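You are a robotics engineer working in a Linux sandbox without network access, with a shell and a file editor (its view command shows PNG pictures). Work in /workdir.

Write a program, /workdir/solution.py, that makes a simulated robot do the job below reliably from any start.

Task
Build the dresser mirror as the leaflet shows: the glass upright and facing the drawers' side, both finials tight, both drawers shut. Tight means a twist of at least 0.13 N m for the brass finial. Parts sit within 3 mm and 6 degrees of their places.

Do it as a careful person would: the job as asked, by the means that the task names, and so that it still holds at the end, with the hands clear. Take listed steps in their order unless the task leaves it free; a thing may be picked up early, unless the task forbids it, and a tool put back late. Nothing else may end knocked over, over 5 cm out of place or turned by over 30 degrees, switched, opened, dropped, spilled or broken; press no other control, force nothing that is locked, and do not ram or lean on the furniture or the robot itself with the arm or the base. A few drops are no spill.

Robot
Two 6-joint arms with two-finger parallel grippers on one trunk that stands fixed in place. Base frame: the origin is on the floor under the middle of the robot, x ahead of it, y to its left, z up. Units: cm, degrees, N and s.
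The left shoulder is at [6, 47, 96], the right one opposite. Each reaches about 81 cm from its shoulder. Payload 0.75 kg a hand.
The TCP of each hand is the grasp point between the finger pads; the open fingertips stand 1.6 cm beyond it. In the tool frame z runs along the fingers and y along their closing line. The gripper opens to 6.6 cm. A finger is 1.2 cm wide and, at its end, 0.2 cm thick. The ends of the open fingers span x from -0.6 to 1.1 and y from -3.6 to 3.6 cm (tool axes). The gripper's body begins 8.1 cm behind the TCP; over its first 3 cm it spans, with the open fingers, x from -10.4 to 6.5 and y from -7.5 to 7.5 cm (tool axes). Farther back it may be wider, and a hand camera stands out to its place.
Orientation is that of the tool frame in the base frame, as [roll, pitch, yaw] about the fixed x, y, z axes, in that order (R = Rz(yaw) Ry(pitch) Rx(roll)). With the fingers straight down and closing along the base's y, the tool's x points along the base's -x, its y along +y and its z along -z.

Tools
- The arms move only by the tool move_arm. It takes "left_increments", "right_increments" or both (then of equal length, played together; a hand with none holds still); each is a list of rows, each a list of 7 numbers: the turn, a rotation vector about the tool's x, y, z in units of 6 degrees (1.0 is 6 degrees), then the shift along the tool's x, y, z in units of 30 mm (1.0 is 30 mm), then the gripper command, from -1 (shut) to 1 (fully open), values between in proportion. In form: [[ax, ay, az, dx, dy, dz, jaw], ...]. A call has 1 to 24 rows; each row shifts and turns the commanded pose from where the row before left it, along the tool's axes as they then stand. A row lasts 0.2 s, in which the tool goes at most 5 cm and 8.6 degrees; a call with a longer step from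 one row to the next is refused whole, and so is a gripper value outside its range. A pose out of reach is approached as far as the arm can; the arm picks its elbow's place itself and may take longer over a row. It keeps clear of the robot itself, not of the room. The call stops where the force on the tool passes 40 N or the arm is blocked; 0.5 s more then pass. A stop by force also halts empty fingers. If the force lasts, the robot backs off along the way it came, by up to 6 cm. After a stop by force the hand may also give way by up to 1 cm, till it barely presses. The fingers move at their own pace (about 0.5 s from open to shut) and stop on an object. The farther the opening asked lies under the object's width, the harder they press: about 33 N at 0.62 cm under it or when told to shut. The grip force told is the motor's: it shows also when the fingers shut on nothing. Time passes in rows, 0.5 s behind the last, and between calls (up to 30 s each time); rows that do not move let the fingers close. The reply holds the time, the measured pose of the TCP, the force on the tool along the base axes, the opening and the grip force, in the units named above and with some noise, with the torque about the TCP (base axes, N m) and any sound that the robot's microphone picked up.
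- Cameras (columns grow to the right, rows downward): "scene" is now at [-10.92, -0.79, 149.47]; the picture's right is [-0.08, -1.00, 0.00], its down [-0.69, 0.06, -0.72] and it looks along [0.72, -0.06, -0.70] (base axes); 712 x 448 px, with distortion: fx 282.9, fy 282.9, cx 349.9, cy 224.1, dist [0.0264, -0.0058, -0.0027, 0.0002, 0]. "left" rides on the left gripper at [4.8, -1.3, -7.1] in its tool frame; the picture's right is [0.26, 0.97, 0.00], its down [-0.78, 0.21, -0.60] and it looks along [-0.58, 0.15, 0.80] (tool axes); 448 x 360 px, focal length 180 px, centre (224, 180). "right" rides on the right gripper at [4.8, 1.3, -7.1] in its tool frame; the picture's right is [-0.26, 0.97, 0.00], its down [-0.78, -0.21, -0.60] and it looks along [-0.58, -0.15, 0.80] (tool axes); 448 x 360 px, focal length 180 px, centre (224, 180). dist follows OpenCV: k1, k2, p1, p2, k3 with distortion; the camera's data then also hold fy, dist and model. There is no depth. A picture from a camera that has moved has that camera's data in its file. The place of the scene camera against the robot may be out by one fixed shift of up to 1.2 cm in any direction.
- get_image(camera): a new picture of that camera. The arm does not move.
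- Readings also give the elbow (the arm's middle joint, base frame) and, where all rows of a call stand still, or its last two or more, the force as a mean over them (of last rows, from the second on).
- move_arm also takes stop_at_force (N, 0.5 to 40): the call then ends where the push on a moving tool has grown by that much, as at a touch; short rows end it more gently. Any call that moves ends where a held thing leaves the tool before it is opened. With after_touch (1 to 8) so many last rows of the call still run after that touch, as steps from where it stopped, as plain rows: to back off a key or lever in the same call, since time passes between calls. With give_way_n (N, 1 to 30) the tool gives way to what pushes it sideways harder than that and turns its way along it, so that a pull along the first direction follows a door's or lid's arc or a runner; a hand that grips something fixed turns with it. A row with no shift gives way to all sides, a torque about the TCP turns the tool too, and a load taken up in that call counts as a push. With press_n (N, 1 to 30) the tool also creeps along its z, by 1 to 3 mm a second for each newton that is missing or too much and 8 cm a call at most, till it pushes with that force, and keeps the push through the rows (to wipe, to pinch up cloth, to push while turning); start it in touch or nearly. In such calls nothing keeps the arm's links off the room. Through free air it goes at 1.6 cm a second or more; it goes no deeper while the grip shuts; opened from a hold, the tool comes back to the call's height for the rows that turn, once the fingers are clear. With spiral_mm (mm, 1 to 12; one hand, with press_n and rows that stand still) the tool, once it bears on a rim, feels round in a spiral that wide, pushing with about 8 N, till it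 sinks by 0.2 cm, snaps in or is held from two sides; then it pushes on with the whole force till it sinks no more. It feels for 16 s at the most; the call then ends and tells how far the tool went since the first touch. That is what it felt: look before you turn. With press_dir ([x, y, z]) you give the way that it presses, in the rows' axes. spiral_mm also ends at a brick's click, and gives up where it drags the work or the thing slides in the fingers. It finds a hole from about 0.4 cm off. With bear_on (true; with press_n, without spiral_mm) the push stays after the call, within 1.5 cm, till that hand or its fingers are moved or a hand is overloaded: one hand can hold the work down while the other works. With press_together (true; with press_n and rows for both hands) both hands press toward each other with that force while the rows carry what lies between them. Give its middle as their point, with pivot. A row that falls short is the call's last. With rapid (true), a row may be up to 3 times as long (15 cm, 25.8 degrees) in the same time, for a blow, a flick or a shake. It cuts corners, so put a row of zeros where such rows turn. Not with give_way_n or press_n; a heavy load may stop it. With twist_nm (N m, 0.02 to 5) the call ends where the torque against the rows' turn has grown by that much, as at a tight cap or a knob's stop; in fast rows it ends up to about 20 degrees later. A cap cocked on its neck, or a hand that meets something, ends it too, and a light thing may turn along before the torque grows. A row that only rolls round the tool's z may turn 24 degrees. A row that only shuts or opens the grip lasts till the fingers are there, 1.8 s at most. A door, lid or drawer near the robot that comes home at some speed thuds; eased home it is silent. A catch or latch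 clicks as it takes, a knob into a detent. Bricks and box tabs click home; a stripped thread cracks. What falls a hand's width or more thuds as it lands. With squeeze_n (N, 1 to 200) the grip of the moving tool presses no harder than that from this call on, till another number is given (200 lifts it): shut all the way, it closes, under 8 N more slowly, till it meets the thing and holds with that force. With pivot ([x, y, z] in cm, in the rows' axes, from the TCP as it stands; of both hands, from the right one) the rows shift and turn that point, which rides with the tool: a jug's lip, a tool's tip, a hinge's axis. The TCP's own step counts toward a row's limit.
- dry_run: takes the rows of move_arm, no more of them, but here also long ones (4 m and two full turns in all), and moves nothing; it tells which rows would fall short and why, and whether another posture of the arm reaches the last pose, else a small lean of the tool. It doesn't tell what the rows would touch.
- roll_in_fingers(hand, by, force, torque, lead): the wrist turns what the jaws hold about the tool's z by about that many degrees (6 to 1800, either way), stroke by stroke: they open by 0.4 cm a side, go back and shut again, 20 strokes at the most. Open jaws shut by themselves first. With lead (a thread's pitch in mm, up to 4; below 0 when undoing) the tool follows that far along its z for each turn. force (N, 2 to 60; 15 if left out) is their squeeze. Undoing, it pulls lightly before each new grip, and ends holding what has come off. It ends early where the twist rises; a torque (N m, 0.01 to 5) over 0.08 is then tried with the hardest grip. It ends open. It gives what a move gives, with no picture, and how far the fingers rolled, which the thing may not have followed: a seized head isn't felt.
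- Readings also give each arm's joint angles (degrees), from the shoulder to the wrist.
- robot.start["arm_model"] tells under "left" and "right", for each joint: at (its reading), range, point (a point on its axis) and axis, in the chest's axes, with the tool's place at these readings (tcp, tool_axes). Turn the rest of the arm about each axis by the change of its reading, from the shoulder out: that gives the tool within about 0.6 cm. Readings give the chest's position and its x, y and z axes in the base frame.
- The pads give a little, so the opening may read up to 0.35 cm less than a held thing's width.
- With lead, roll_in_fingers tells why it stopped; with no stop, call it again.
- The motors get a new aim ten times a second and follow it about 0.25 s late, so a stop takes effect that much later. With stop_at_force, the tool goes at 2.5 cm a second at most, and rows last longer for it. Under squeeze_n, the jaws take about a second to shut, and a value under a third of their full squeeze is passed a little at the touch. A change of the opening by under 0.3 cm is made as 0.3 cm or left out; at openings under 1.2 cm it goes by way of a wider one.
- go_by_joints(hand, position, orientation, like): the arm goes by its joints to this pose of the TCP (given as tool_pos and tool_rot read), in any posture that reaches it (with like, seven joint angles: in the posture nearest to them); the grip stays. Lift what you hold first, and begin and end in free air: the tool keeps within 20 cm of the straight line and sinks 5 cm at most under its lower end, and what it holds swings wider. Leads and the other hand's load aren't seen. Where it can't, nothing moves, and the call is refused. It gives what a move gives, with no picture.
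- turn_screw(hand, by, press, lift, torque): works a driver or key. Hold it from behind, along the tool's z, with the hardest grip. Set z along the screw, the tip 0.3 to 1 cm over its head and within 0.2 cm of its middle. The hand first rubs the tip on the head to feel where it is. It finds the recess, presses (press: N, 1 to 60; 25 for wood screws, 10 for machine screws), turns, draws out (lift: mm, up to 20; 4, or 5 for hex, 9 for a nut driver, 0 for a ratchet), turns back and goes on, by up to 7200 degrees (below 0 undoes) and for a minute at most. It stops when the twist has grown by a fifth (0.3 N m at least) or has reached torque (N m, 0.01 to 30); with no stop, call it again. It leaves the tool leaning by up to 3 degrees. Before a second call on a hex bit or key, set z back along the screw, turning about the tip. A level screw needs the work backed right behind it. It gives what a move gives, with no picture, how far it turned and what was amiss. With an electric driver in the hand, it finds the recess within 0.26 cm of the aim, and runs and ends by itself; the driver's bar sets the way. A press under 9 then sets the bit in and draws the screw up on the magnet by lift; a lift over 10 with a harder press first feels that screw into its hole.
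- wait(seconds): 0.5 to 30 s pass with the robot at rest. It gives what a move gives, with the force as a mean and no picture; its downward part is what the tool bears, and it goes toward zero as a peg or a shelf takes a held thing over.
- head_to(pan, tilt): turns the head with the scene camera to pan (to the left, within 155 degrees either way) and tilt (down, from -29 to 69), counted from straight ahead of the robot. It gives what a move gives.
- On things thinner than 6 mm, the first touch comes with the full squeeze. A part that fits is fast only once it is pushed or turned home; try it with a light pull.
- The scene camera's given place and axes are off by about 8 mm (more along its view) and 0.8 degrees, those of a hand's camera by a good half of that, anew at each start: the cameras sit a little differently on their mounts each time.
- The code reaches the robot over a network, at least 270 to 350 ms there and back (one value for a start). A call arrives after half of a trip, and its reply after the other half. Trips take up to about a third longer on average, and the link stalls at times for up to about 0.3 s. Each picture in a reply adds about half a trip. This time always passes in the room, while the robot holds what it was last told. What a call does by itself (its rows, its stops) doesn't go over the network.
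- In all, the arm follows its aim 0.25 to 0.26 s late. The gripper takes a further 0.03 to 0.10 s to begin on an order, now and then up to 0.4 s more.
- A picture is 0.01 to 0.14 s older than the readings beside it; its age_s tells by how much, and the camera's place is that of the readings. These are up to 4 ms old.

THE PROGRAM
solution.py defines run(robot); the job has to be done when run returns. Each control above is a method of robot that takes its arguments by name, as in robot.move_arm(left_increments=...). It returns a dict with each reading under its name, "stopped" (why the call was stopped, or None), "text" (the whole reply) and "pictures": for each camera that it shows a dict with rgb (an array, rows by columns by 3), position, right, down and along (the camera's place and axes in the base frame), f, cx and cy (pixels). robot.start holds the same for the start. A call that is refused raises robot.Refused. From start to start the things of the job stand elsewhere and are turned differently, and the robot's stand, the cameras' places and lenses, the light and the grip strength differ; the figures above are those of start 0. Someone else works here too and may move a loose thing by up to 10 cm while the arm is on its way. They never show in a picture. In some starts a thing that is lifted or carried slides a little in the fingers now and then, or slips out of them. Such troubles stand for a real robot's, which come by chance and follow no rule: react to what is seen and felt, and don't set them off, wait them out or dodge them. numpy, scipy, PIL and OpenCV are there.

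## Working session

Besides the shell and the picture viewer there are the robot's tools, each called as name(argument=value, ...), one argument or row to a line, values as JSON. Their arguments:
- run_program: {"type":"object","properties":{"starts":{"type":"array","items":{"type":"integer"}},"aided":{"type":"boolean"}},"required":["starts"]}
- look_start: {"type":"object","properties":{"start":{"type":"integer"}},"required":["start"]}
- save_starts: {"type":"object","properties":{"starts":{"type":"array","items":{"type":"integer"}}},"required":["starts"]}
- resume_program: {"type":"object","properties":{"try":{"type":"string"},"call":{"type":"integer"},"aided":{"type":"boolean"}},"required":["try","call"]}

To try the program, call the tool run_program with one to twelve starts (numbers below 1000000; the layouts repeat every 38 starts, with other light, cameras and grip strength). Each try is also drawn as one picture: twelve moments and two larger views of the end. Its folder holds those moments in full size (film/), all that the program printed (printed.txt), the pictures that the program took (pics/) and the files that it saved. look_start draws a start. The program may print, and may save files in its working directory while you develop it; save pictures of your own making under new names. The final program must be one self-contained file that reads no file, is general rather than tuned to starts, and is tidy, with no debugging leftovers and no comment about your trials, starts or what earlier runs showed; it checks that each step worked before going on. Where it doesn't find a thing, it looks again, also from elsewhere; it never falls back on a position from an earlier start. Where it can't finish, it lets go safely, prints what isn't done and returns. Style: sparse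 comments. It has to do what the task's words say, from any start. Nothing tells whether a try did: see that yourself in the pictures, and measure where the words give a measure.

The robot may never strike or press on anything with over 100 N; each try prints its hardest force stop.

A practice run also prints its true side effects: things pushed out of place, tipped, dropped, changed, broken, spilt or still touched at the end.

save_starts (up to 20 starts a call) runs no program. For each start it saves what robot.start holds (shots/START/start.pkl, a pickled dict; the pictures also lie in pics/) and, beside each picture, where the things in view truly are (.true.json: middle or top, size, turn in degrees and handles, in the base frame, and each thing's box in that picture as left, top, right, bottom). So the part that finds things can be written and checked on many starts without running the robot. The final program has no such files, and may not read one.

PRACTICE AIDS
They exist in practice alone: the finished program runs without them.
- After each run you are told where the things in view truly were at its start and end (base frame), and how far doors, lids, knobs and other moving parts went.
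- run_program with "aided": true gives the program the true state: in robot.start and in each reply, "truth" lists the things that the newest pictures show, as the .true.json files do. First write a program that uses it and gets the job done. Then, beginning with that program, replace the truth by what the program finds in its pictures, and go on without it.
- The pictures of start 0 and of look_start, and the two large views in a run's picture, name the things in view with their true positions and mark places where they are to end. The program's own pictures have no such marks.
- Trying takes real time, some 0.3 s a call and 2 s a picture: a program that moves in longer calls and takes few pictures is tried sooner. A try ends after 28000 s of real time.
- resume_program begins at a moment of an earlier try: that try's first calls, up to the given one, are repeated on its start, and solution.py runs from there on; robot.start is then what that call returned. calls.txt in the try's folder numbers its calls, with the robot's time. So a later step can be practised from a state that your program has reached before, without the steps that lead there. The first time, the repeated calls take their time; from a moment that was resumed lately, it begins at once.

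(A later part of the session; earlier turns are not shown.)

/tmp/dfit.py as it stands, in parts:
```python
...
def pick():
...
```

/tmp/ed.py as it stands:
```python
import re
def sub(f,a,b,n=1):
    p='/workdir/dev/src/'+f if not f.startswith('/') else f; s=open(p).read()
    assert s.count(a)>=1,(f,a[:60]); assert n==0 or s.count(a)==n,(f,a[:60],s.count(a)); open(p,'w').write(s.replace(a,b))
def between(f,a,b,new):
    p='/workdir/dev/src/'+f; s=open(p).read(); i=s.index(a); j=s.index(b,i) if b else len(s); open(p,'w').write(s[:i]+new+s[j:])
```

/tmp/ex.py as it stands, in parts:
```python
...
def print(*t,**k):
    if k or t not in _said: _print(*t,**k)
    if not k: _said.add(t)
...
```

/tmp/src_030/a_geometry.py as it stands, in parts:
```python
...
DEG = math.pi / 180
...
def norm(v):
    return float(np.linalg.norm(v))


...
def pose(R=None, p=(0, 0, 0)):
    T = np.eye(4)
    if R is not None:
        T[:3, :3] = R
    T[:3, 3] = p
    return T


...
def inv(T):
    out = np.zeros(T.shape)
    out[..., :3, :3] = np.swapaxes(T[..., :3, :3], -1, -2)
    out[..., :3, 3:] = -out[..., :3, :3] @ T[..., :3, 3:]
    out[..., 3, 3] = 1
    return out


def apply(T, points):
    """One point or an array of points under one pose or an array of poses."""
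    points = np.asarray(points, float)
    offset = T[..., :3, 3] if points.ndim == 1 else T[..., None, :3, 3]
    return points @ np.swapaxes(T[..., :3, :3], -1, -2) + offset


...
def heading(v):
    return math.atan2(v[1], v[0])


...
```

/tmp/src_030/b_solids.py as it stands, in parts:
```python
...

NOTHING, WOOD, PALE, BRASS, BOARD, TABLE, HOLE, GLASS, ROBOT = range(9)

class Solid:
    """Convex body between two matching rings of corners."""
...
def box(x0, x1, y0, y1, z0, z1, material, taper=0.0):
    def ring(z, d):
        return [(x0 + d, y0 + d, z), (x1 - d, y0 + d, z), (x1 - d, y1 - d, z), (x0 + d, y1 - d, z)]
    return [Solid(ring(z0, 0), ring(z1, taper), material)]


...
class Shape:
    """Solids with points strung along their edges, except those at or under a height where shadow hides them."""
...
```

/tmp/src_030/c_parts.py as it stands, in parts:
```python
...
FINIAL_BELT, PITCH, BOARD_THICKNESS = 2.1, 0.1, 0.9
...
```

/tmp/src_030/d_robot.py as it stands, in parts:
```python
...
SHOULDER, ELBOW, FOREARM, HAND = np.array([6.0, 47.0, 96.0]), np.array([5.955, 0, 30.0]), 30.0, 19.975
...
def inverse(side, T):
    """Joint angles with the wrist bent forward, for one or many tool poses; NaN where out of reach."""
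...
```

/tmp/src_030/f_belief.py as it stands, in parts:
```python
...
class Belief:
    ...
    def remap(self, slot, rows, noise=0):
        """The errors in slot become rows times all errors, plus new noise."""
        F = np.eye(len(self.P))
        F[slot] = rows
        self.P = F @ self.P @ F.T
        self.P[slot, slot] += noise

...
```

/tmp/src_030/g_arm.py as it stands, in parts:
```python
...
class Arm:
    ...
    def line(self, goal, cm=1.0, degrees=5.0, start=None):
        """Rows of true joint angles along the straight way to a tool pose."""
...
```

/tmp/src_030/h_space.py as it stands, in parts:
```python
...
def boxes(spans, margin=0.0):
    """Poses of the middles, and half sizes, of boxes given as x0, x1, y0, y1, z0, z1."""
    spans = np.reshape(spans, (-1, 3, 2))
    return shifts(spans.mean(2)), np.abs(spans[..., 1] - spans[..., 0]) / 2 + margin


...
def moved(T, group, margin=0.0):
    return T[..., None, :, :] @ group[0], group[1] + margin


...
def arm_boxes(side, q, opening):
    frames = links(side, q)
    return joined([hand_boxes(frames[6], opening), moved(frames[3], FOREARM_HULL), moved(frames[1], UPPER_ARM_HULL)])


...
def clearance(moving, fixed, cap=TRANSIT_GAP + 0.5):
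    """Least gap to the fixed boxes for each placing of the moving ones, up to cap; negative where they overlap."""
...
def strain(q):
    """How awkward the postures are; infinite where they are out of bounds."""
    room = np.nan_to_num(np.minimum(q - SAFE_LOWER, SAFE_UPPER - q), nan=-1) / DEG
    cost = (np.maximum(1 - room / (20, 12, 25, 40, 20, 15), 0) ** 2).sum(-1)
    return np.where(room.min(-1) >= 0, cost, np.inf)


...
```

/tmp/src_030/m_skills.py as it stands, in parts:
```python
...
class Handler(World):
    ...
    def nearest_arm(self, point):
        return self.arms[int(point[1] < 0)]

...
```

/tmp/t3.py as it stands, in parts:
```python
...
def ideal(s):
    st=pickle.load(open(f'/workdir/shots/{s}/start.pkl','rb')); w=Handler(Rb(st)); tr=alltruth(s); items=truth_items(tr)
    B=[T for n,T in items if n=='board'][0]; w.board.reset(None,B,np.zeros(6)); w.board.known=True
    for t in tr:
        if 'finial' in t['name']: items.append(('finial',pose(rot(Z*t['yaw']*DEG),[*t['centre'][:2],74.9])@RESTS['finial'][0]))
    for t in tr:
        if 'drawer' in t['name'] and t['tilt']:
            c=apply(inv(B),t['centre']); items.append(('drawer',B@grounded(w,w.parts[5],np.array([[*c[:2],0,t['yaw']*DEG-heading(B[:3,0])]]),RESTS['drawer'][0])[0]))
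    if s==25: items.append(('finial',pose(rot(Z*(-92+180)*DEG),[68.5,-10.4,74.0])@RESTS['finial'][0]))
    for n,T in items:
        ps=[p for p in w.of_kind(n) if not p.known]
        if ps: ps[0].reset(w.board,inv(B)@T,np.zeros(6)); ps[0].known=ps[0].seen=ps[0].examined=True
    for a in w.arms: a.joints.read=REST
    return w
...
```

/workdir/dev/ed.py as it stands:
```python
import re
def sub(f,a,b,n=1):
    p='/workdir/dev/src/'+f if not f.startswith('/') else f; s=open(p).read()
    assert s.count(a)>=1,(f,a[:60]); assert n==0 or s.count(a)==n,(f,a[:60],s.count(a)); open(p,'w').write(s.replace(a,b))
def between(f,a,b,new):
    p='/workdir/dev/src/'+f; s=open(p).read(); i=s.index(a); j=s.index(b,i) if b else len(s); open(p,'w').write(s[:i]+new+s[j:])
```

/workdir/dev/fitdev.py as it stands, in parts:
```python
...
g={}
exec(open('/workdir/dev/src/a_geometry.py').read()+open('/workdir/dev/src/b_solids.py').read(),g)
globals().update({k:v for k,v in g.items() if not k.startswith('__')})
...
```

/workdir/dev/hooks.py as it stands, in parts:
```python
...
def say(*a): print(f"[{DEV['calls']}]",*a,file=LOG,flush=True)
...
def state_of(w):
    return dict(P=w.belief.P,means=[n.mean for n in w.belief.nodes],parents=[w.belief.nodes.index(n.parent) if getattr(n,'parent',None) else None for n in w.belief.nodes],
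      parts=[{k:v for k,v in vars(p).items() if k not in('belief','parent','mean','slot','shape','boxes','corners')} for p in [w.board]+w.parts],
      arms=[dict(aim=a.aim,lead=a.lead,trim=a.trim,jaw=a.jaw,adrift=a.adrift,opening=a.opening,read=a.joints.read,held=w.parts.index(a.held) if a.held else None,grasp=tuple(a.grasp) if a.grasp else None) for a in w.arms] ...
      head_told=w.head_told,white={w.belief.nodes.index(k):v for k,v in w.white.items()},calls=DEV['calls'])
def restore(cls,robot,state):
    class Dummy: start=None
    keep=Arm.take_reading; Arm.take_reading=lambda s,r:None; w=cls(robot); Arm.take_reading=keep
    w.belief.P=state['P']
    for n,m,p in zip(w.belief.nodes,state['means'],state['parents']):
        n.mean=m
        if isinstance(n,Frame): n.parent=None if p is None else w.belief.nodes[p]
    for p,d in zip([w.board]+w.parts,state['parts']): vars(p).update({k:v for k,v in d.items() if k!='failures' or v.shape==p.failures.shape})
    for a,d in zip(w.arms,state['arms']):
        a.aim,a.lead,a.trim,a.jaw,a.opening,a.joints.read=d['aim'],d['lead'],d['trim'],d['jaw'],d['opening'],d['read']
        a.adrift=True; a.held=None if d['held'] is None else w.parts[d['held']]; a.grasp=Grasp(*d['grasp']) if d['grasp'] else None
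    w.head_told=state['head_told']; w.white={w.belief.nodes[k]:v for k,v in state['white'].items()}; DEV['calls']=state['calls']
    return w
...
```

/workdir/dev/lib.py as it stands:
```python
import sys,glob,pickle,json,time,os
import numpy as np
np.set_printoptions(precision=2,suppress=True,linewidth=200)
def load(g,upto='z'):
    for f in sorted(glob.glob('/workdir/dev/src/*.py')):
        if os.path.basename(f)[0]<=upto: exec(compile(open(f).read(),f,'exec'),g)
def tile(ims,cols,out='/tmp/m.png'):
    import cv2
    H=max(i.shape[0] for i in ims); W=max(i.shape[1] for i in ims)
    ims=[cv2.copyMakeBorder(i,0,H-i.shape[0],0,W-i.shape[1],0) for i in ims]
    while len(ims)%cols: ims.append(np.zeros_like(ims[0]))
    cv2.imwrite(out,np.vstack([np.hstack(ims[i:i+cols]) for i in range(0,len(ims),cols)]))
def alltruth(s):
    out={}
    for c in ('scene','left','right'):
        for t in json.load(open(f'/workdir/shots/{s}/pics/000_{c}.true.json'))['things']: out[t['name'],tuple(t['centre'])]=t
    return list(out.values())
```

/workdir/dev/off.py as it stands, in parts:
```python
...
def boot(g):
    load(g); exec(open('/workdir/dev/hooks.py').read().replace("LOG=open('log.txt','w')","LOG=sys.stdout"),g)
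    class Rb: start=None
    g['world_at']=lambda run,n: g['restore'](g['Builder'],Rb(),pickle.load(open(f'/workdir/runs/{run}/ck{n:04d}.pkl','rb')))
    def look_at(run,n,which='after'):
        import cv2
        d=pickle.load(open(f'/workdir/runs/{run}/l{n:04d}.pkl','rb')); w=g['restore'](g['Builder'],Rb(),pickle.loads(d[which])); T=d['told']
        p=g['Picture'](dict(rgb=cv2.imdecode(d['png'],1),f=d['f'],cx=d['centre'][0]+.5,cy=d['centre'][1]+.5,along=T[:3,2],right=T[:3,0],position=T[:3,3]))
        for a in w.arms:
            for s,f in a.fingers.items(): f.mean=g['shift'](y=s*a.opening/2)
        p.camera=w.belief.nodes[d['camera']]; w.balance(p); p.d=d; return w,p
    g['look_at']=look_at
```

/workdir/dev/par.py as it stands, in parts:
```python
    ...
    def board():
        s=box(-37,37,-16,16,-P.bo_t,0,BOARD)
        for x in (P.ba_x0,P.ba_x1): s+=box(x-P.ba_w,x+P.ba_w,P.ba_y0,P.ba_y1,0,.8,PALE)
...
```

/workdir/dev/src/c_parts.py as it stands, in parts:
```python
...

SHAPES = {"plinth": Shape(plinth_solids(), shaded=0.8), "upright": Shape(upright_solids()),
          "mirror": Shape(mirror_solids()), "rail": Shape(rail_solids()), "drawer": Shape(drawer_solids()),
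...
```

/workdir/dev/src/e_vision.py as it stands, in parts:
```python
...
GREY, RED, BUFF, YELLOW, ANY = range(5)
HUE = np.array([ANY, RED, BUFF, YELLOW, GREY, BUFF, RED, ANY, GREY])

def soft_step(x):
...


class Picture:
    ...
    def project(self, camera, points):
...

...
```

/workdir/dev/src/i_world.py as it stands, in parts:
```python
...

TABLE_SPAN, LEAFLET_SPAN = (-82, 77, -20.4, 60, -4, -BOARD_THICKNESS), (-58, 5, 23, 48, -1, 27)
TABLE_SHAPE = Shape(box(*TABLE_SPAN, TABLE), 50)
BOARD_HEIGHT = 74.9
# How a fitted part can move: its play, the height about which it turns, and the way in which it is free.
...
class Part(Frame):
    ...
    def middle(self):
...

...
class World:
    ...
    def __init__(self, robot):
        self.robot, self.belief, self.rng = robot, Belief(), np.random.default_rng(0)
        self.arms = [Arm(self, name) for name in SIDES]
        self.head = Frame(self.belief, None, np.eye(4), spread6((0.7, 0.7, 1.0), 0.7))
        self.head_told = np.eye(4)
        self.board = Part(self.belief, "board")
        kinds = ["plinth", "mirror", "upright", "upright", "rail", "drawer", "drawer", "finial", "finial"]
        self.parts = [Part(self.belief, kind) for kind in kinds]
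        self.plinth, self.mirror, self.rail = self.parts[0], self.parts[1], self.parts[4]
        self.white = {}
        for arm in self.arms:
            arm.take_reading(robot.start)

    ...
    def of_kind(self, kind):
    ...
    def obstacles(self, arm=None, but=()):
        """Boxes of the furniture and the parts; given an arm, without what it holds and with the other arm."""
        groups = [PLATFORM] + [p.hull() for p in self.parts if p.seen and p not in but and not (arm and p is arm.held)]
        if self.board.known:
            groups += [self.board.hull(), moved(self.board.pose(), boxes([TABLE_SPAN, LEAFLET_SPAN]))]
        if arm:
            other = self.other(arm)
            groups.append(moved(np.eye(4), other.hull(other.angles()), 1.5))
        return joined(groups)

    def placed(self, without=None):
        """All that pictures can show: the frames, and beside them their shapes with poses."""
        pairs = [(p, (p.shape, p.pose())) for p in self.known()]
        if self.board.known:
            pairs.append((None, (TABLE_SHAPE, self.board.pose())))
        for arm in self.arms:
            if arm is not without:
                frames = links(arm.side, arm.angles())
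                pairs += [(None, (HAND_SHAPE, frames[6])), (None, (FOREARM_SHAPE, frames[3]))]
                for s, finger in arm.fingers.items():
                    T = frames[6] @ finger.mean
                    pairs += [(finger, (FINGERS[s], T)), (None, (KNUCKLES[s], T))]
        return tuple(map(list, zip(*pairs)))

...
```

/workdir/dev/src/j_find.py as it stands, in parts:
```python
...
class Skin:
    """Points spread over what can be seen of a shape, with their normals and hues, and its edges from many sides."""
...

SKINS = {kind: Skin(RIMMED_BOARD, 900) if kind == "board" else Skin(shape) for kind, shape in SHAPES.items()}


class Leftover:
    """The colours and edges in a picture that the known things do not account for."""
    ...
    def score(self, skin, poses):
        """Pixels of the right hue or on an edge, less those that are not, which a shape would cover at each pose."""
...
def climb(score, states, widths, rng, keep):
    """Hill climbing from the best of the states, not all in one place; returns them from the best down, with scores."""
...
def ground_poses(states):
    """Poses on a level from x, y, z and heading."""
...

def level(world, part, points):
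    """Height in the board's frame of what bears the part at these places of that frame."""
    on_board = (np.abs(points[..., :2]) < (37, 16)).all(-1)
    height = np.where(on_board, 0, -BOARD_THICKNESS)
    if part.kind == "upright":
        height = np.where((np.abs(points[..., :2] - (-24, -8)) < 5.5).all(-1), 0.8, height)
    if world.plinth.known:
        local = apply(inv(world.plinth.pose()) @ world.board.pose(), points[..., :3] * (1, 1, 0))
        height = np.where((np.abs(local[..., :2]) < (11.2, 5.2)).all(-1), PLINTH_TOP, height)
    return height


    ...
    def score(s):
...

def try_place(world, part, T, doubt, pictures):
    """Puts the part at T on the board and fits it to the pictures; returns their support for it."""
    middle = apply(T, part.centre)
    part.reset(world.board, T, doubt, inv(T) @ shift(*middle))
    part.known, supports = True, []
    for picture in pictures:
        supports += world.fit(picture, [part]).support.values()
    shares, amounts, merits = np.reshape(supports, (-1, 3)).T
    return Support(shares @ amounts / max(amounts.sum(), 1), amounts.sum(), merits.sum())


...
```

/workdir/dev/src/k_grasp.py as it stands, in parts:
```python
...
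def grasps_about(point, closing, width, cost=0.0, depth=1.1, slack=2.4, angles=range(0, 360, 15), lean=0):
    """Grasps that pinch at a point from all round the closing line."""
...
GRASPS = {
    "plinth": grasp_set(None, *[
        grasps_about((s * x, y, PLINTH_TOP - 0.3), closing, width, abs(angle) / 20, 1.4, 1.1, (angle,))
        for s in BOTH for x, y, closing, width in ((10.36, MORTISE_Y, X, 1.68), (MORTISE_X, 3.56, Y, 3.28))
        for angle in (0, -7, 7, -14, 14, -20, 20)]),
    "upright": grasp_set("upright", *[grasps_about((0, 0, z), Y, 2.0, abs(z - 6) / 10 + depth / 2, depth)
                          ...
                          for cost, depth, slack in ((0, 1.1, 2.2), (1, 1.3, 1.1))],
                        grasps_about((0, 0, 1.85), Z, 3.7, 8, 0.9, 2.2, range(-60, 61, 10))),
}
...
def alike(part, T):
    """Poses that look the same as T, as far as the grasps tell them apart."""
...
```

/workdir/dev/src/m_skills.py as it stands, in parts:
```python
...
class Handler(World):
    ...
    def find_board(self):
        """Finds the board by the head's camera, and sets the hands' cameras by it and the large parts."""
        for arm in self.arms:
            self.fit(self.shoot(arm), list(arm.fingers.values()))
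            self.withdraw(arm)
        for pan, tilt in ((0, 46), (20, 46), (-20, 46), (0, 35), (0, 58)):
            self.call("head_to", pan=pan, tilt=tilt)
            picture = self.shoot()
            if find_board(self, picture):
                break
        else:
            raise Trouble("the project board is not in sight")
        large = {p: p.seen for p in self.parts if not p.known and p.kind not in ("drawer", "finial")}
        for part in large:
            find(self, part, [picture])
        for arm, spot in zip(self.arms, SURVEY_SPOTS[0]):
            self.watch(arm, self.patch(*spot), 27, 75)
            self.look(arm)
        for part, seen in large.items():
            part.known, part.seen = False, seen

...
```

```bash
cd /workdir/dev; grep -n "SAFE_LOWER\b.*=\|^REST\|^LEVERS\|^TRANSIT\|^PLATFORM" src/*.py; sed -n 35,44p src/h_space.py; cat > /tmp/v4.py <<'E'
import sys; sys.path.insert(0,'/tmp')
from t3 import *
for s,kind in ((25,'finial'),(31,'drawer'),(34,'drawer')):
    w=ideal(s); p=max(w.of_kind(kind),key=lambda p:p.middle()[0]); G=GRASPS[kind]; arm=w.nearest_arm(p.middle())
    fixed=w.obstacles(but=w.parts); print(s,p.middle(),p.pose()[:3,:3].T)
    rows=[]
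    for T in alike(p,p.pose()):
      for g in range(len(G.tool)):
        P=T@G.pick[g]
        if P[2,2]>0: continue
        wr=P[:3,3]-HAND*P[:3,2]-SHOULDER*(1,arm.side,1); q=inverse(arm.side,P)
        rows.append((norm(wr),g,G.width[g],P[:3,2],np.degrees(q).round(),strain(q),clearance(arm_boxes(arm.side,q,G.opening[g]),fixed,1) if np.isfinite(q).all() else None))
    for r in sorted(rows,key=lambda r:r[0])[:8]: print(*[np.round(x,2) if x is not None else x for x in r])
E
OMP_NUM_THREADS=1 python3 /tmp/v4.py
```

```text
src/h_space.py:5:SAFE_LOWER, SAFE_UPPER = np.radians([[-150, -90, 24, -165, 12, -167], [150, 66, 165, 165, 121, 167]])
src/h_space.py:6:LEVERS = np.array([55, 55, 45, 15, 22, 10])
src/h_space.py:7:REST = np.radians([-5, -25, 110, 0, 85, 0])
src/h_space.py:8:TRANSIT_GAP = 2.0
src/h_space.py:32:PLATFORM = boxes([-40, 19, -70, 70, 0, 85])
src/h_space.py:73:    room = np.nan_to_num(np.minimum(q - SAFE_LOWER, SAFE_UPPER - q), nan=-1) / DEG
src/j_find.py:15:RESTS = {"plinth": np.eye(4)[None],
def hand_boxes(T, opening):
    return joined([moved(T @ shifts(np.multiply.outer(opening, Y) * s / 2), FINGER_BOXES[s]) for s in BOTH]
                  + [moved(T, PALM)])


def arm_boxes(side, q, opening):
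    frames = links(side, q)
    return joined([hand_boxes(frames[6], opening), moved(frames[3], FOREARM_HULL), moved(frames[1], UPPER_ARM_HULL)])


import 1.4853143692016602 {'plinth': 56, 'upright': 266, 'mirror': 460, 'rail': 104, 'drawer': 97, 'finial': 60}
25 [ 68.5 -10.4  75.2] [[ 0.    0.    1.  ]
 [-1.    0.03  0.  ]
 [-0.03 -1.    0.  ]]
61.55 20 2.4 [ 0.24  0.7  -0.67] [nan nan nan nan nan nan] inf None
61.56 21 2.4 [ 0.24  0.7  -0.67] [nan nan nan nan nan nan] inf None
61.66 4 2.4 [ 0.24  0.7  -0.67] [nan nan nan nan nan nan] inf None
61.66 5 2.4 [ 0.24  0.7  -0.67] [nan nan nan nan nan nan] inf None
62.12 23 2.4 [ 0.28  0.49 -0.82] [nan nan nan nan nan nan] inf None
62.14 18 2.4 [ 0.18  0.86 -0.48] [nan nan nan nan nan nan] inf None
62.22 7 2.4 [ 0.28  0.49 -0.82] [nan nan nan nan nan nan] inf None
62.24 2 2.4 [ 0.18  0.86 -0.48] [nan nan nan nan nan nan] inf None
31 [66.47 15.89 76.25] [[-0.63  0.78  0.06]
 [-0.77 -0.63  0.06]
 [ 0.09 -0.    1.  ]]
58.13 96 0.43 [ 0.24 -0.39 -0.89] [ 27.  63.  44.  18.  51. -31.] 0.55 -1.08
62.05 53 0.4 [ 0.49  0.45 -0.75] [nan nan nan nan nan nan] inf None
62.23 43 0.4 [ 0.49  0.45 -0.75] [nan nan nan nan nan nan] inf None
62.27 33 0.4 [ 0.49  0.45 -0.75] [nan nan nan nan nan nan] inf None
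62.38 32 0.4 [ 0.49  0.45 -0.75] [nan nan nan nan nan nan] inf None
62.42 94 0.43 [ 0.08 -0.2  -0.98] [nan nan nan nan nan nan] inf None
62.97 95 0.43 [ 0.08 -0.2  -0.98] [nan nan nan nan nan nan] inf None
63.14 55 0.4 [ 0.31  0.32 -0.89] [nan nan nan nan nan nan] inf None
34 [66.59 20.1  76.31] [[-0.48  0.87  0.05]
 [-0.87 -0.48  0.08]
 [ 0.09  0.    1.  ]]
56.87 96 0.43 [ 0.16 -0.44 -0.88] [ 21.  59.  52.  26.  53. -51.] 0.16 0.47
57.51 53 0.4 [ 0.55  0.34 -0.76] [ 34.  64.  48. -44.  58.  82.] 0.64 0.28
57.88 43 0.4 [ 0.55  0.34 -0.76] [ 33.  65.  46. -43.  58.  81.] 0.83 -0.41
57.95 33 0.4 [ 0.55  0.34 -0.76] [ 33.  65.  45. -44.  58. -99.] 0.94 0.91
58.17 32 0.4 [ 0.55  0.34 -0.76] [ 32.  66.  44. -43.  59.  80.] 1.01 -0.94
58.47 79 5.77 [ 0.82  0.47 -0.34] [ 39.  76.  42. -81.  63. 109.] inf -2.65
58.5 80 5.77 [ 0.82  0.47 -0.34] [ 40.  76.  41. -81.  63. -71.] inf -6.03
58.75 82 5.77 [ 0.71  0.42 -0.57] [ 38.  72.  40. -62.  60. -86.] inf -3.3
```

```bash
cd /workdir/dev; sed -n 1,10p src/h_space.py; sed -n 26,34p src/h_space.py; cat > /tmp/v5.py <<'E'
import sys; sys.path.insert(0,'/tmp')
from t3 import *
print({t['name'] for s in range(38) for t in alltruth(s)})
ims=[]
for s in (0,7,15,20,25,31,34,35,21):
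    w=ideal(s); st=pickle.load(open(f'/workdir/shots/{s}/start.pkl','rb')); p=Picture(st['pictures']['scene'])
    xs,ys=np.meshgrid(np.arange(-65,40,.22),np.arange(55,5,-.22)); P=apply(w.board.pose(),np.stack([xs,ys,0*xs-.9],-1).reshape(-1,3))
    uv=p.project(p.told,P).reshape(*xs.shape,2).astype('f4'); im=cv2.remap(np.ascontiguousarray(p.rgb[...,::-1]),uv,None,cv2.INTER_LINEAR)
    for y in (16,23,30): cv2.line(im,(0,int((55-y)/.22)),(30,int((55-y)/.22)),(0,255,0)); cv2.line(im,(230,int((55-y)/.22)),(330,int((55-y)/.22)),(0,255,0))
    for x in (-58,-10,5): cv2.line(im,(int((x+65)/.22),100),(int((x+65)/.22),160),(0,255,0))
    cv2.putText(im,str(s),(5,20),0,.7,(0,255,255),2); ims.append(im)
tile(ims,3)
E
OMP_NUM_THREADS=1 python3 /tmp/v5.py
```

```text
# ---------------------------------------------------------------- room to move

FINGER_SPANS = [(-0.15, 0.92, 0, 0.3, 1.1, 1.9), (-0.45, 1.08, 0, 0.62, 0.3, 1.1), (-0.8, 1.28, 0, 1.07, -0.7, 0.3),
                (-1.3, 1.55, 0.1, 1.7, -2, -0.7), (-1.9, 1.9, 0.25, 2.45, -3.5, -2), (-2.6, 2.7, 0.35, 3, -8.1, -3.5)]
SAFE_LOWER, SAFE_UPPER = np.radians([[-150, -90, 24, -165, 12, -167], [150, 66, 165, 165, 121, 167]])
LEVERS = np.array([55, 55, 45, 15, 22, 10])
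REST = np.radians([-5, -25, 110, 0, 85, 0])
TRANSIT_GAP = 2.0


def joined(groups):
    return np.concatenate([g[0] for g in groups], axis=-3), np.concatenate([g[1] for g in groups])


FINGER_BOXES = {s: boxes(np.array(FINGER_SPANS) * (1, 1, s, s, 1, 1)) for s in BOTH}
PALM, FOREARM_HULL, UPPER_ARM_HULL = boxes(HAND_BOXES, 0.5), boxes(FOREARM_BOX, 1), boxes(UPPER_ARM_BOX, 1)
PLATFORM = boxes([-40, 19, -70, 70, 0, 85])


import 1.4909794330596924 {'plinth': 56, 'upright': 266, 'mirror': 460, 'rail': 104, 'drawer': 97, 'finial': 60}
{'framed mirror', 'mirror leaflet', 'mirror plinth', 'brass finial', 'mirror upright', 'crest rail', 'trinket drawer', 'mirror project board'}
```

View /tmp/m.png

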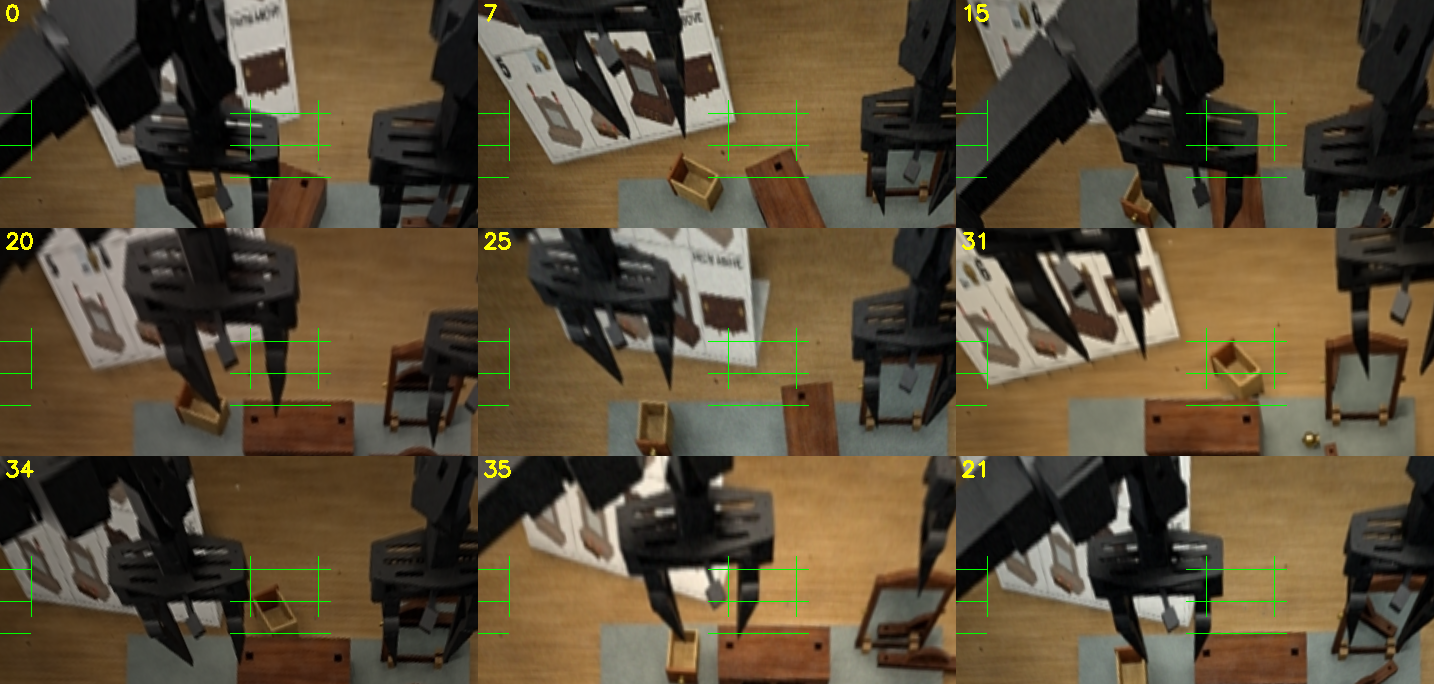

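```bash
cd /workdir/dev; cat > /tmp/v6.py <<'E'
import sys; sys.path.insert(0,'/tmp')
from t3 import *
r=[]
for s in range(38):
    w=ideal(s); L=[t for t in alltruth(s) if 'leaflet' in t['name']]
    if L: t=L[0]; r.append([*apply(inv(w.board.pose()),t['centre']),(t['yaw']-heading(w.board.pose()[:3,0])/DEG+180)%360-180,t['tilt']])
print(t); r=np.array(r); print(len(r),r.min(0),r.max(0)); print(r[:12])
E
OMP_NUM_THREADS=1 python3 /tmp/v6.py; ls ../runs/030_start31/pics | head -5; python3 - <<'E'
import cv2,pickle
ims=[]
for r,n in (('030_start25',399),('030_start25',26),('030_start31',21)):
    d=pickle.load(open(f'/workdir/runs/{r}/l{n:04d}.pkl','rb')); ims.append(cv2.imdecode(d['png'],1)[...,::-1])
import numpy as np; cv2.imwrite('/tmp/m.png',np.hstack(ims))
E
```

```text
import 1.45078444480896 {'plinth': 56, 'upright': 266, 'mirror': 460, 'rail': 104, 'drawer': 97, 'finial': 60}
{'name': 'mirror leaflet', 'centre': [79.3, 37.1, 87.3], 'size': [42.0, 19.3, 26.5], 'yaw': -99.0, 'tilt': 0, 'foot_top_z': [74.0, 100.5], 'box': [335, 223, 448, 360]}
1 [-25.32  33.65  12.4  -10.     0.  ] [-25.32  33.65  12.4  -10.     0.  ]
[[-25.32  33.65  12.4  -10.     0.  ]]
000_left.json
000_left.png
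000_right.json
000_right.png
000_scene.json
```

```bash
cd /workdir/dev; python3 - <<'E'
from ed import *
sub('b_solids.py',"GLASS, ROBOT = range(9)","GLASS, ROBOT, PAPER = range(10)")
sub('e_vision.py',"RED, ANY, GREY])","RED, ANY, GREY, GREY])")
sub('i_world.py','''TABLE_SPAN, LEAFLET_SPAN = (-82, 77, -20.4, 60, -4, -BOARD_THICKNESS), (-58, 5, 23, 48, -1, 27)
TABLE_SHAPE = Shape(box(*TABLE_SPAN, TABLE), 50)
''','''TABLE_SPAN = (-82, 77, -20.4, 60, -4, -BOARD_THICKNESS)
TABLE_SHAPE, LEAFLET_SHAPE = Shape(box(*TABLE_SPAN, TABLE), 50), Shape(leaflet_solids(26.5), 50)
LEAFLET_BOXES = boxes([(-22.5, 22.5, -1.5, 20, 0, 9), (-22.5, 22.5, 3, 20, 9, 28)])
''')
sub('c_parts.py','''SHAPES = {''','''def leaflet_solids(height):
    """The card on its stand up to a height; origin in the middle of its lower edge."""
    return [Solid(*[[(x, z / 2 + y, z) for x, y in ((-21, 0), (21, 0), (21, 1), (-21, 1))] for z in (0, height)], PAPER)]


SHAPES = {''')
sub('i_world.py','''        self.board = Part(self.belief, "board")
''','''        self.board, self.leaflet = Part(self.belief, "board"), None
''')
sub('i_world.py','''moved(self.board.pose(), boxes([TABLE_SPAN, LEAFLET_SPAN]))]
''','''moved(self.board.pose(), boxes(TABLE_SPAN))]
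        if self.leaflet is not None:
            groups.append(moved(self.board.pose() @ self.leaflet, LEAFLET_BOXES))
''')
sub('i_world.py','''            pairs.append((None, (TABLE_SHAPE, self.board.pose())))
''','''            pairs.append((None, (TABLE_SHAPE, self.board.pose())))
        if self.leaflet is not None:
            pairs.append((None, (LEAFLET_SHAPE, self.board.pose() @ self.leaflet)))
''')
sub('j_find.py','''for kind, shape in SHAPES.items()}
''','''for kind, shape in SHAPES.items()}
SKINS["leaflet"] = Skin(Shape(leaflet_solids(12) + box(-25, 25, -2, 4, -0.1, 0, TABLE), 1), 600)
''')
sub('j_find.py','''def level(world''','''def find_leaflet(world, picture):
    """The leaflet's pose in the board's frame, or None."""
    leftover, B = Leftover(world, picture), world.board.pose()
    states = world.rng.uniform((-55, 17, -BOARD_THICKNESS, -0.7), (55, 45, -BOARD_THICKNESS, 0.7), (1500, 4))
    states, scores = climb(lambda s: leftover.score(SKINS["leaflet"], B @ ground_poses(s)), states, (3, 2, 0, 0.1), world.rng, 20)
    say('leaflet', states[0], scores[0])
    return ground_poses(states[0]) if scores[0] > 200 else None


def level(world''')
sub('m_skills.py','''        large = {p: p.seen''','''        if self.leaflet is None:
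            self.leaflet = find_leaflet(self, picture)
        large = {p: p.seen''')
sub('/workdir/dev/hooks.py',"head_told=w.head_told,","head_told=w.head_told,leaflet=w.leaflet,")
sub('/workdir/dev/hooks.py',"    w.head_told=state['head_told'];","    w.leaflet=state.get('leaflet'); w.head_told=state['head_told'];")
sub('k_grasp.py',"grasps_about((0, 0, 1.85), Z, 3.7, 8, 0.9, 2.2, range(-60, 61, 10))","grasps_about((0, 0, 1.85), Z, 3.7, 8, 1.0, 2.2)")
E
cat > /tmp/v7.py <<'E'
import sys,os; sys.path.insert(0,'/workdir/dev')
from off import *
boot(globals()); ims=[]
for s in (0,4,5,15,17,21,25,26,31,35):
    run=f'030_start{s}'; w,p=look_at(run,15); T=find_leaflet(w,p)
    im=np.ascontiguousarray(p.rgb[...,::-1]); im=cv2.resize(im,None,fx=2,fy=2)
    if T is not None:
        uv=p.project(p.camera.pose(),apply(w.board.pose()@T,LEAFLET_SHAPE.corners[[0,1,5,4]]))*2
        cv2.polylines(im,[uv.astype(int)],True,(0,255,0))
    ims.append(im[170:520,270:800])
tile(ims,3)
E
OMP_NUM_THREADS=1 python3 /tmp/v7.py
```

```text
[15] leaflet [-18.72  50.52  -0.9    0.37] 2648.8032973810527
[15] leaflet [-31.37  52.12  -0.9    0.28] 4281.404848980479
[15] leaflet [-32.75  44.7   -0.9    0.61] 3174.766728578381
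[15] leaflet [-30.28  36.94  -0.9    0.34] 2625.919723151452
[15] leaflet [-26.87  48.83  -0.9    0.29] 4154.647502487796
[15] leaflet [-32.41  36.59  -0.9    0.33] 4246.833616507825
[15] leaflet [-25.77  42.37  -0.9    0.43] 3462.659441981355
[15] leaflet [-21.91  50.47  -0.9    0.35] 4287.097561646549
[15] leaflet [-42.19  49.35  -0.9    0.28] 2580.7678525757256
[15] leaflet [-24.84  52.77  -0.9    0.33] 2720.5368934369008
```

View /tmp/m.png

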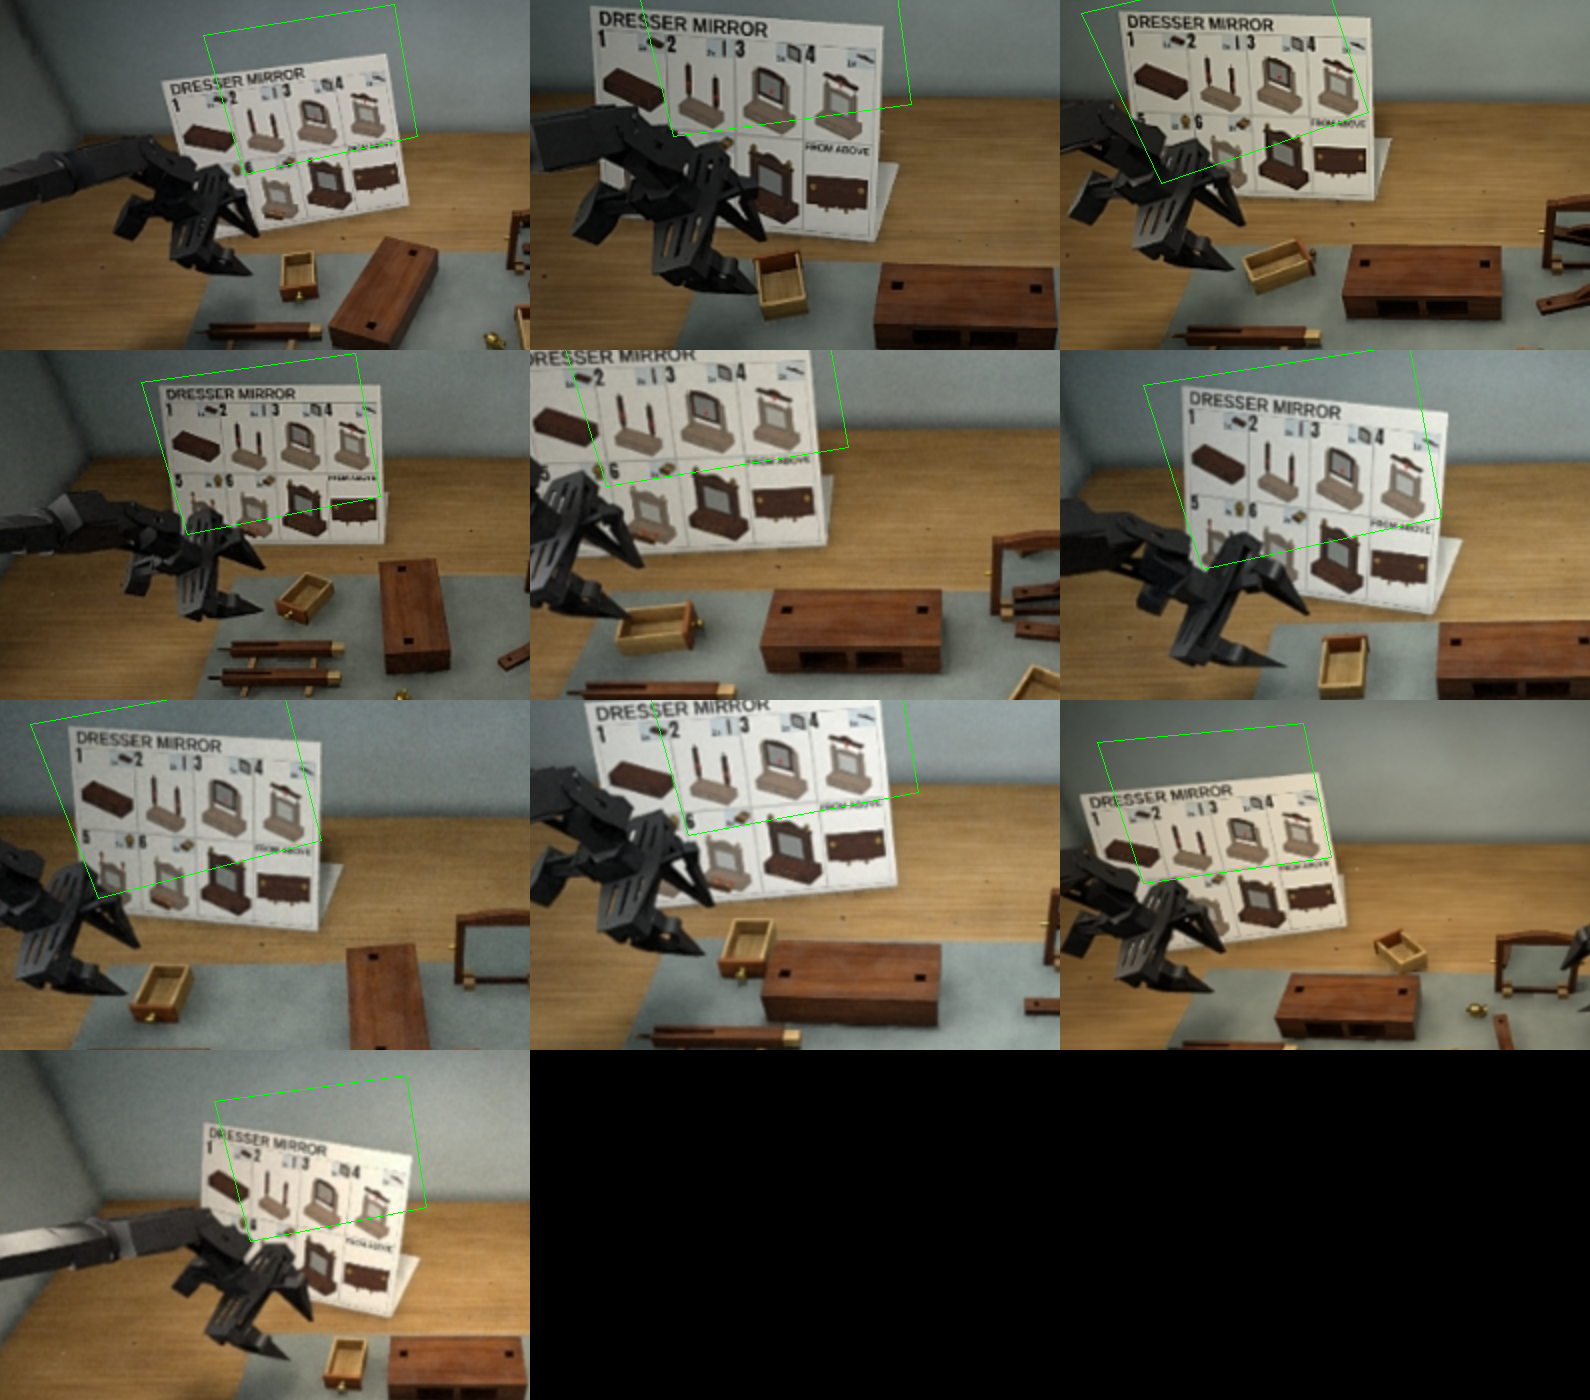

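```bash
cd /workdir/dev; python3 - <<'E'
from ed import *
sub('j_find.py',"Skin(Shape(leaflet_solids(12) + box(-25, 25, -2, 4, -0.1, 0, TABLE), 1), 600)","Skin(Shape(leaflet_solids(2.5) + box(-24, 24, -2.5, 1, -0.1, 0, TABLE), 1))")
sub('j_find.py',"(55, 45, -BOARD_THICKNESS, 0.7), (1500, 4))","(55, 40, -BOARD_THICKNESS, 0.7), (6000, 4))")
sub('j_find.py',"(3, 2, 0, 0.1), world.rng, 20)","(3, 1, 0, 0.06), world.rng, 40)")
E
sed -i 's/im\[170:520,270:800\]/im[200:520,270:800]/' /tmp/v7.py; OMP_NUM_THREADS=1 python3 /tmp/v7.py; python3 -c "
import cv2; im=cv2.imread('/tmp/m.png'); cv2.imwrite('/tmp/m.png',cv2.resize(im,None,fx=.7,fy=.7,interpolation=cv2.INTER_AREA))"
```

```text
[15] leaflet [-22.05  25.8   -0.9    0.2 ] 603.3008193967214
[15] leaflet [-32.13  40.89  -0.9   -0.3 ] 697.4042468732847
[15] leaflet [-31.43  29.37  -0.9   -0.1 ] 632.729201248965
[15] leaflet [-32.07  26.95  -0.9   -0.09] 504.03285230937115
[15] leaflet [-29.35  25.44  -0.9    0.02] 942.5244454061672
[15] leaflet [-33.11  23.05  -0.9   -0.25] 758.4888302481137
[15] leaflet [-27.44  27.91  -0.9   -0.19] 819.5622830231405
[15] leaflet [-26.    26.19  -0.9    0.1 ] 905.8177797126228
[15] leaflet [23.93 16.14 -0.9   0.54] 561.0021875022078
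[15] leaflet [-32.02  25.92  -0.9   -0.25] 421.03107138713654
```

View /tmp/m.png

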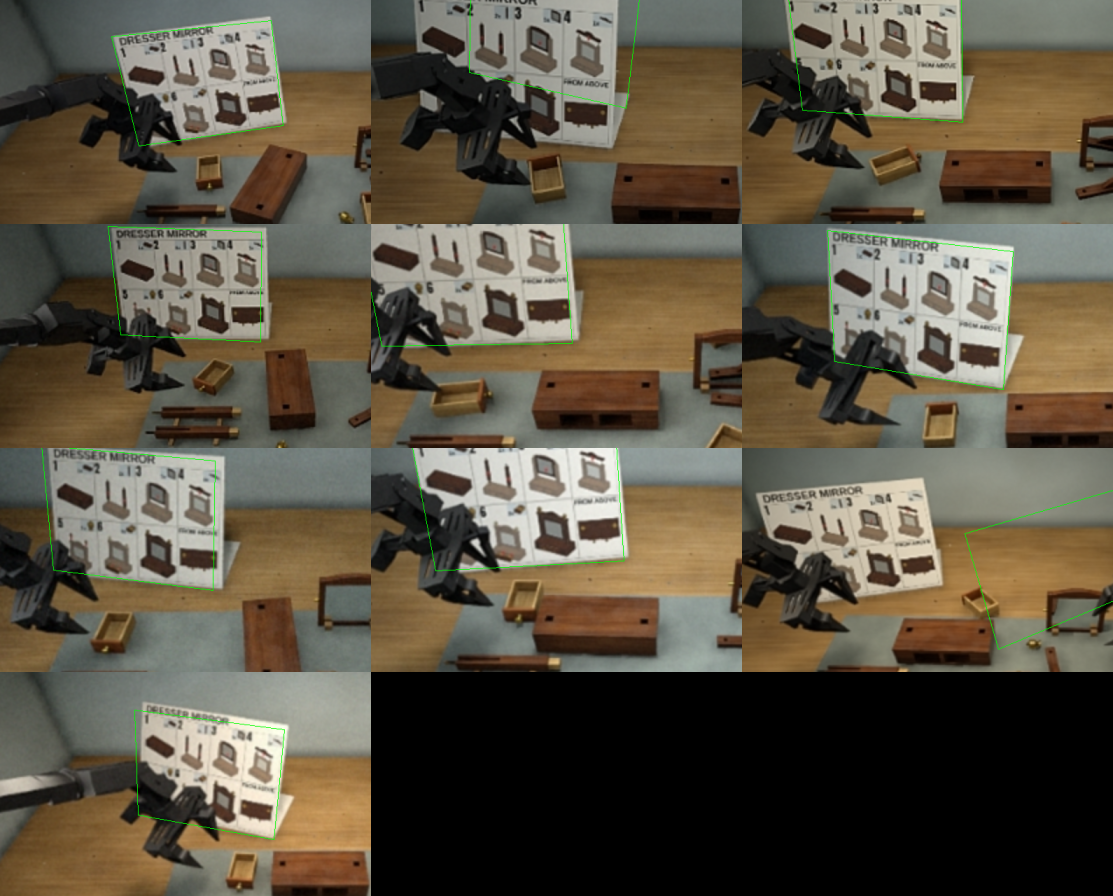

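```bash
cd /workdir/dev; python3 - <<'E'
from ed import *
sub('j_find.py',"Skin(Shape(leaflet_solids(2.5) + box(-24, 24, -2.5, 1, -0.1, 0, TABLE), 1))","Skin(LEAFLET_SHAPE, 1500)")
between('j_find.py','def find_leaflet','def level(world','''def find_leaflet(world, picture):
    """The pose in the board's frame where the leaflet covers most that is brighter than the board, or None."""
    leftover, B = Leftover(world, picture), world.board.pose()
    bright = soft_step(((picture.smooth / world.white[picture.camera]).min(2) - 1.2) / 0.1)
    leftover.gain[GREY] = np.minimum(bright, picture.hues[GREY]) - 0.3
    states = world.rng.uniform((-55, 17, -BOARD_THICKNESS, -0.7), (55, 40, -BOARD_THICKNESS, 0.7), (600, 4))
    states, scores = climb(lambda s: leftover.score(SKINS["leaflet"], B @ ground_poses(s)), states, (3, 3, 0, 0.1), world.rng, 16)
    say('leaflet', states[0], scores[0])
    return ground_poses(states[0]) if scores[0] > 500 else None


''')
between('c_parts.py','def leaflet_solids','SHAPES = {','')
sub('i_world.py','''TABLE_SHAPE, LEAFLET_SHAPE = Shape(box(*TABLE_SPAN, TABLE), 50), Shape(leaflet_solids(26.5), 50)
''','''TABLE_SHAPE = Shape(box(*TABLE_SPAN, TABLE), 50)
LEAFLET_SHAPE = Shape([Solid(*[[(x, z / 2 + y, z) for x, y in ((-21, 0), (21, 0), (21, 1), (-21, 1))]
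                               for z in (0, 26.5)], PAPER)], 1)
''')
sub('m_skills.py','''        if self.leaflet is None:
            self.leaflet = find_leaflet(self, picture)
''','''        self.leaflet = None
        self.leaflet = find_leaflet(self, picture)
''')
E
OMP_NUM_THREADS=1 python3 /tmp/v7.py; python3 -c "
import cv2; im=cv2.imread('/tmp/m.png'); cv2.imwrite('/tmp/m.png',cv2.resize(im,None,fx=.7,fy=.7,interpolation=cv2.INTER_AREA))"
```

```text
[15] leaflet [-21.59  27.47  -0.9    0.25] 7923.8862072579395
[15] leaflet [-25.36  31.35  -0.9    0.47] 10918.041962971196
[15] leaflet [-32.16  30.33  -0.9   -0.07] 8956.935226416752
[15] leaflet [-30.23  27.77  -0.9   -0.01] 7590.8693069076735
[15] leaflet [-28.57  27.08  -0.9    0.06] 10079.476700351093
[15] leaflet [-32.51  24.2   -0.9   -0.29] 9822.656921300084
[15] leaflet [-25.75  28.23  -0.9   -0.14] 9742.697127738506
[15] leaflet [-25.34  27.53  -0.9    0.16] 10697.352715012654
[15] leaflet [-33.86  25.99  -0.9    0.29] 6454.253230021278
[15] leaflet [-30.25  33.25  -0.9   -0.07] 6401.609315838407
```

View /tmp/m.png

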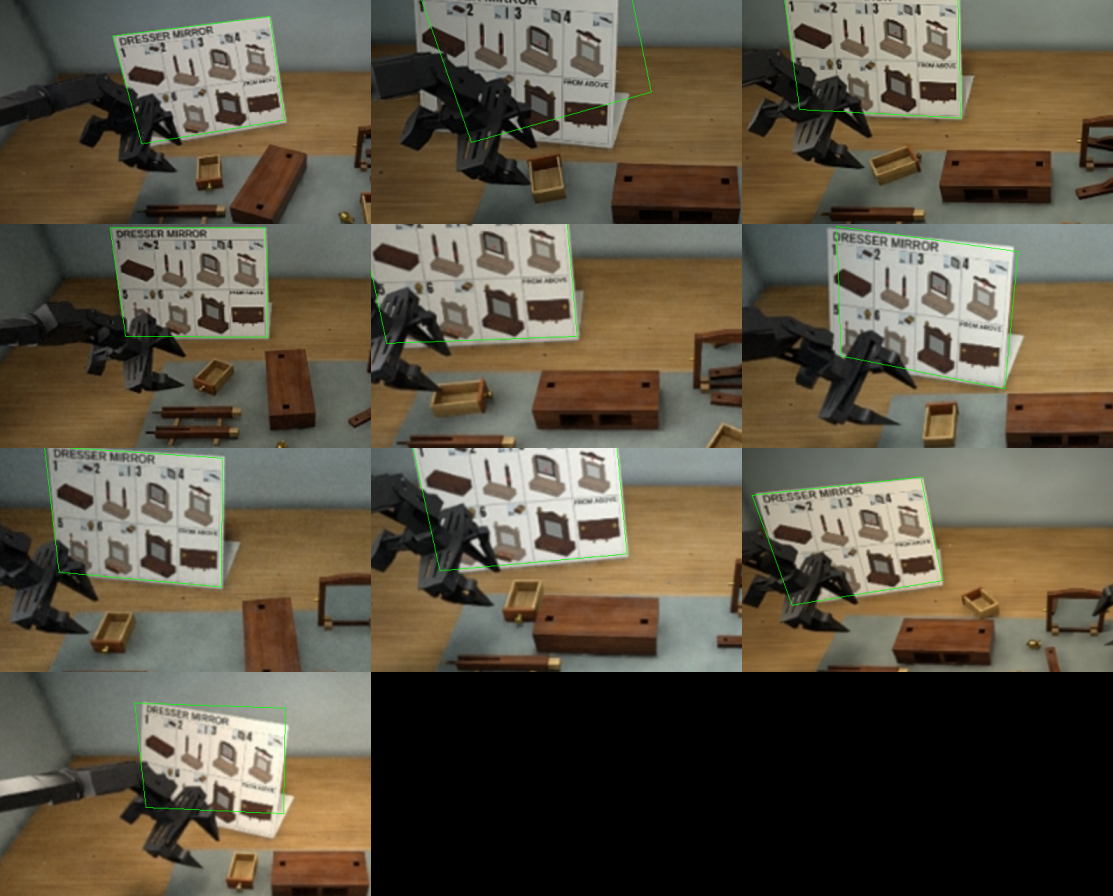

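```bash
cd /workdir/dev; python3 - <<'E'
from ed import *
between('j_find.py','    bright = soft_step','    states = world.rng.uniform((-55','''    bright = soft_step(((picture.smooth / world.white[picture.camera]).min(2) - 1.1) / 0.1)
    leftover.gain[GREY] = bright * picture.hues[GREY] * (leftover.depth < 1000) - picture.hues[BUFF] - 0.1
''')
sub('j_find.py',"(600, 4))","(2000, 4))"); sub('j_find.py',"Skin(LEAFLET_SHAPE, 1500)","Skin(LEAFLET_SHAPE, 1200)"); sub('j_find.py',"world.rng, 16)","world.rng, 24)")
sub('j_find.py','covers most that is brighter than the board, or None','covers most white and least table, or None')
E
OMP_NUM_THREADS=1 python3 /tmp/v7.py; python3 -c "
import cv2; im=cv2.imread('/tmp/m.png'); cv2.imwrite('/tmp/m.png',cv2.resize(im,None,fx=.6,fy=.6,interpolation=cv2.INTER_AREA))"
```

```text
Traceback (most recent call last):
  File "/tmp/v7.py", line 5, in <module>
    run=f'030_start{s}'; w,p=look_at(run,15); T=find_leaflet(w,p)
                                                ~~~~~~~~~~~~^^^^^
  File "/workdir/dev/src/j_find.py", line 140, in find_leaflet
    leftover.gain[GREY] = bright * picture.hues[GREY] * (leftover.depth < 1000) - picture.hues[BUFF] - 0.1
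                          ~~~~~~~~~~~~~~~~~~~~~~~~~~~~^~~~~~~~~~~~~~~~~~~~~~~~~
ValueError: operands could not be broadcast together with shapes (448,712) (450,714) 
```

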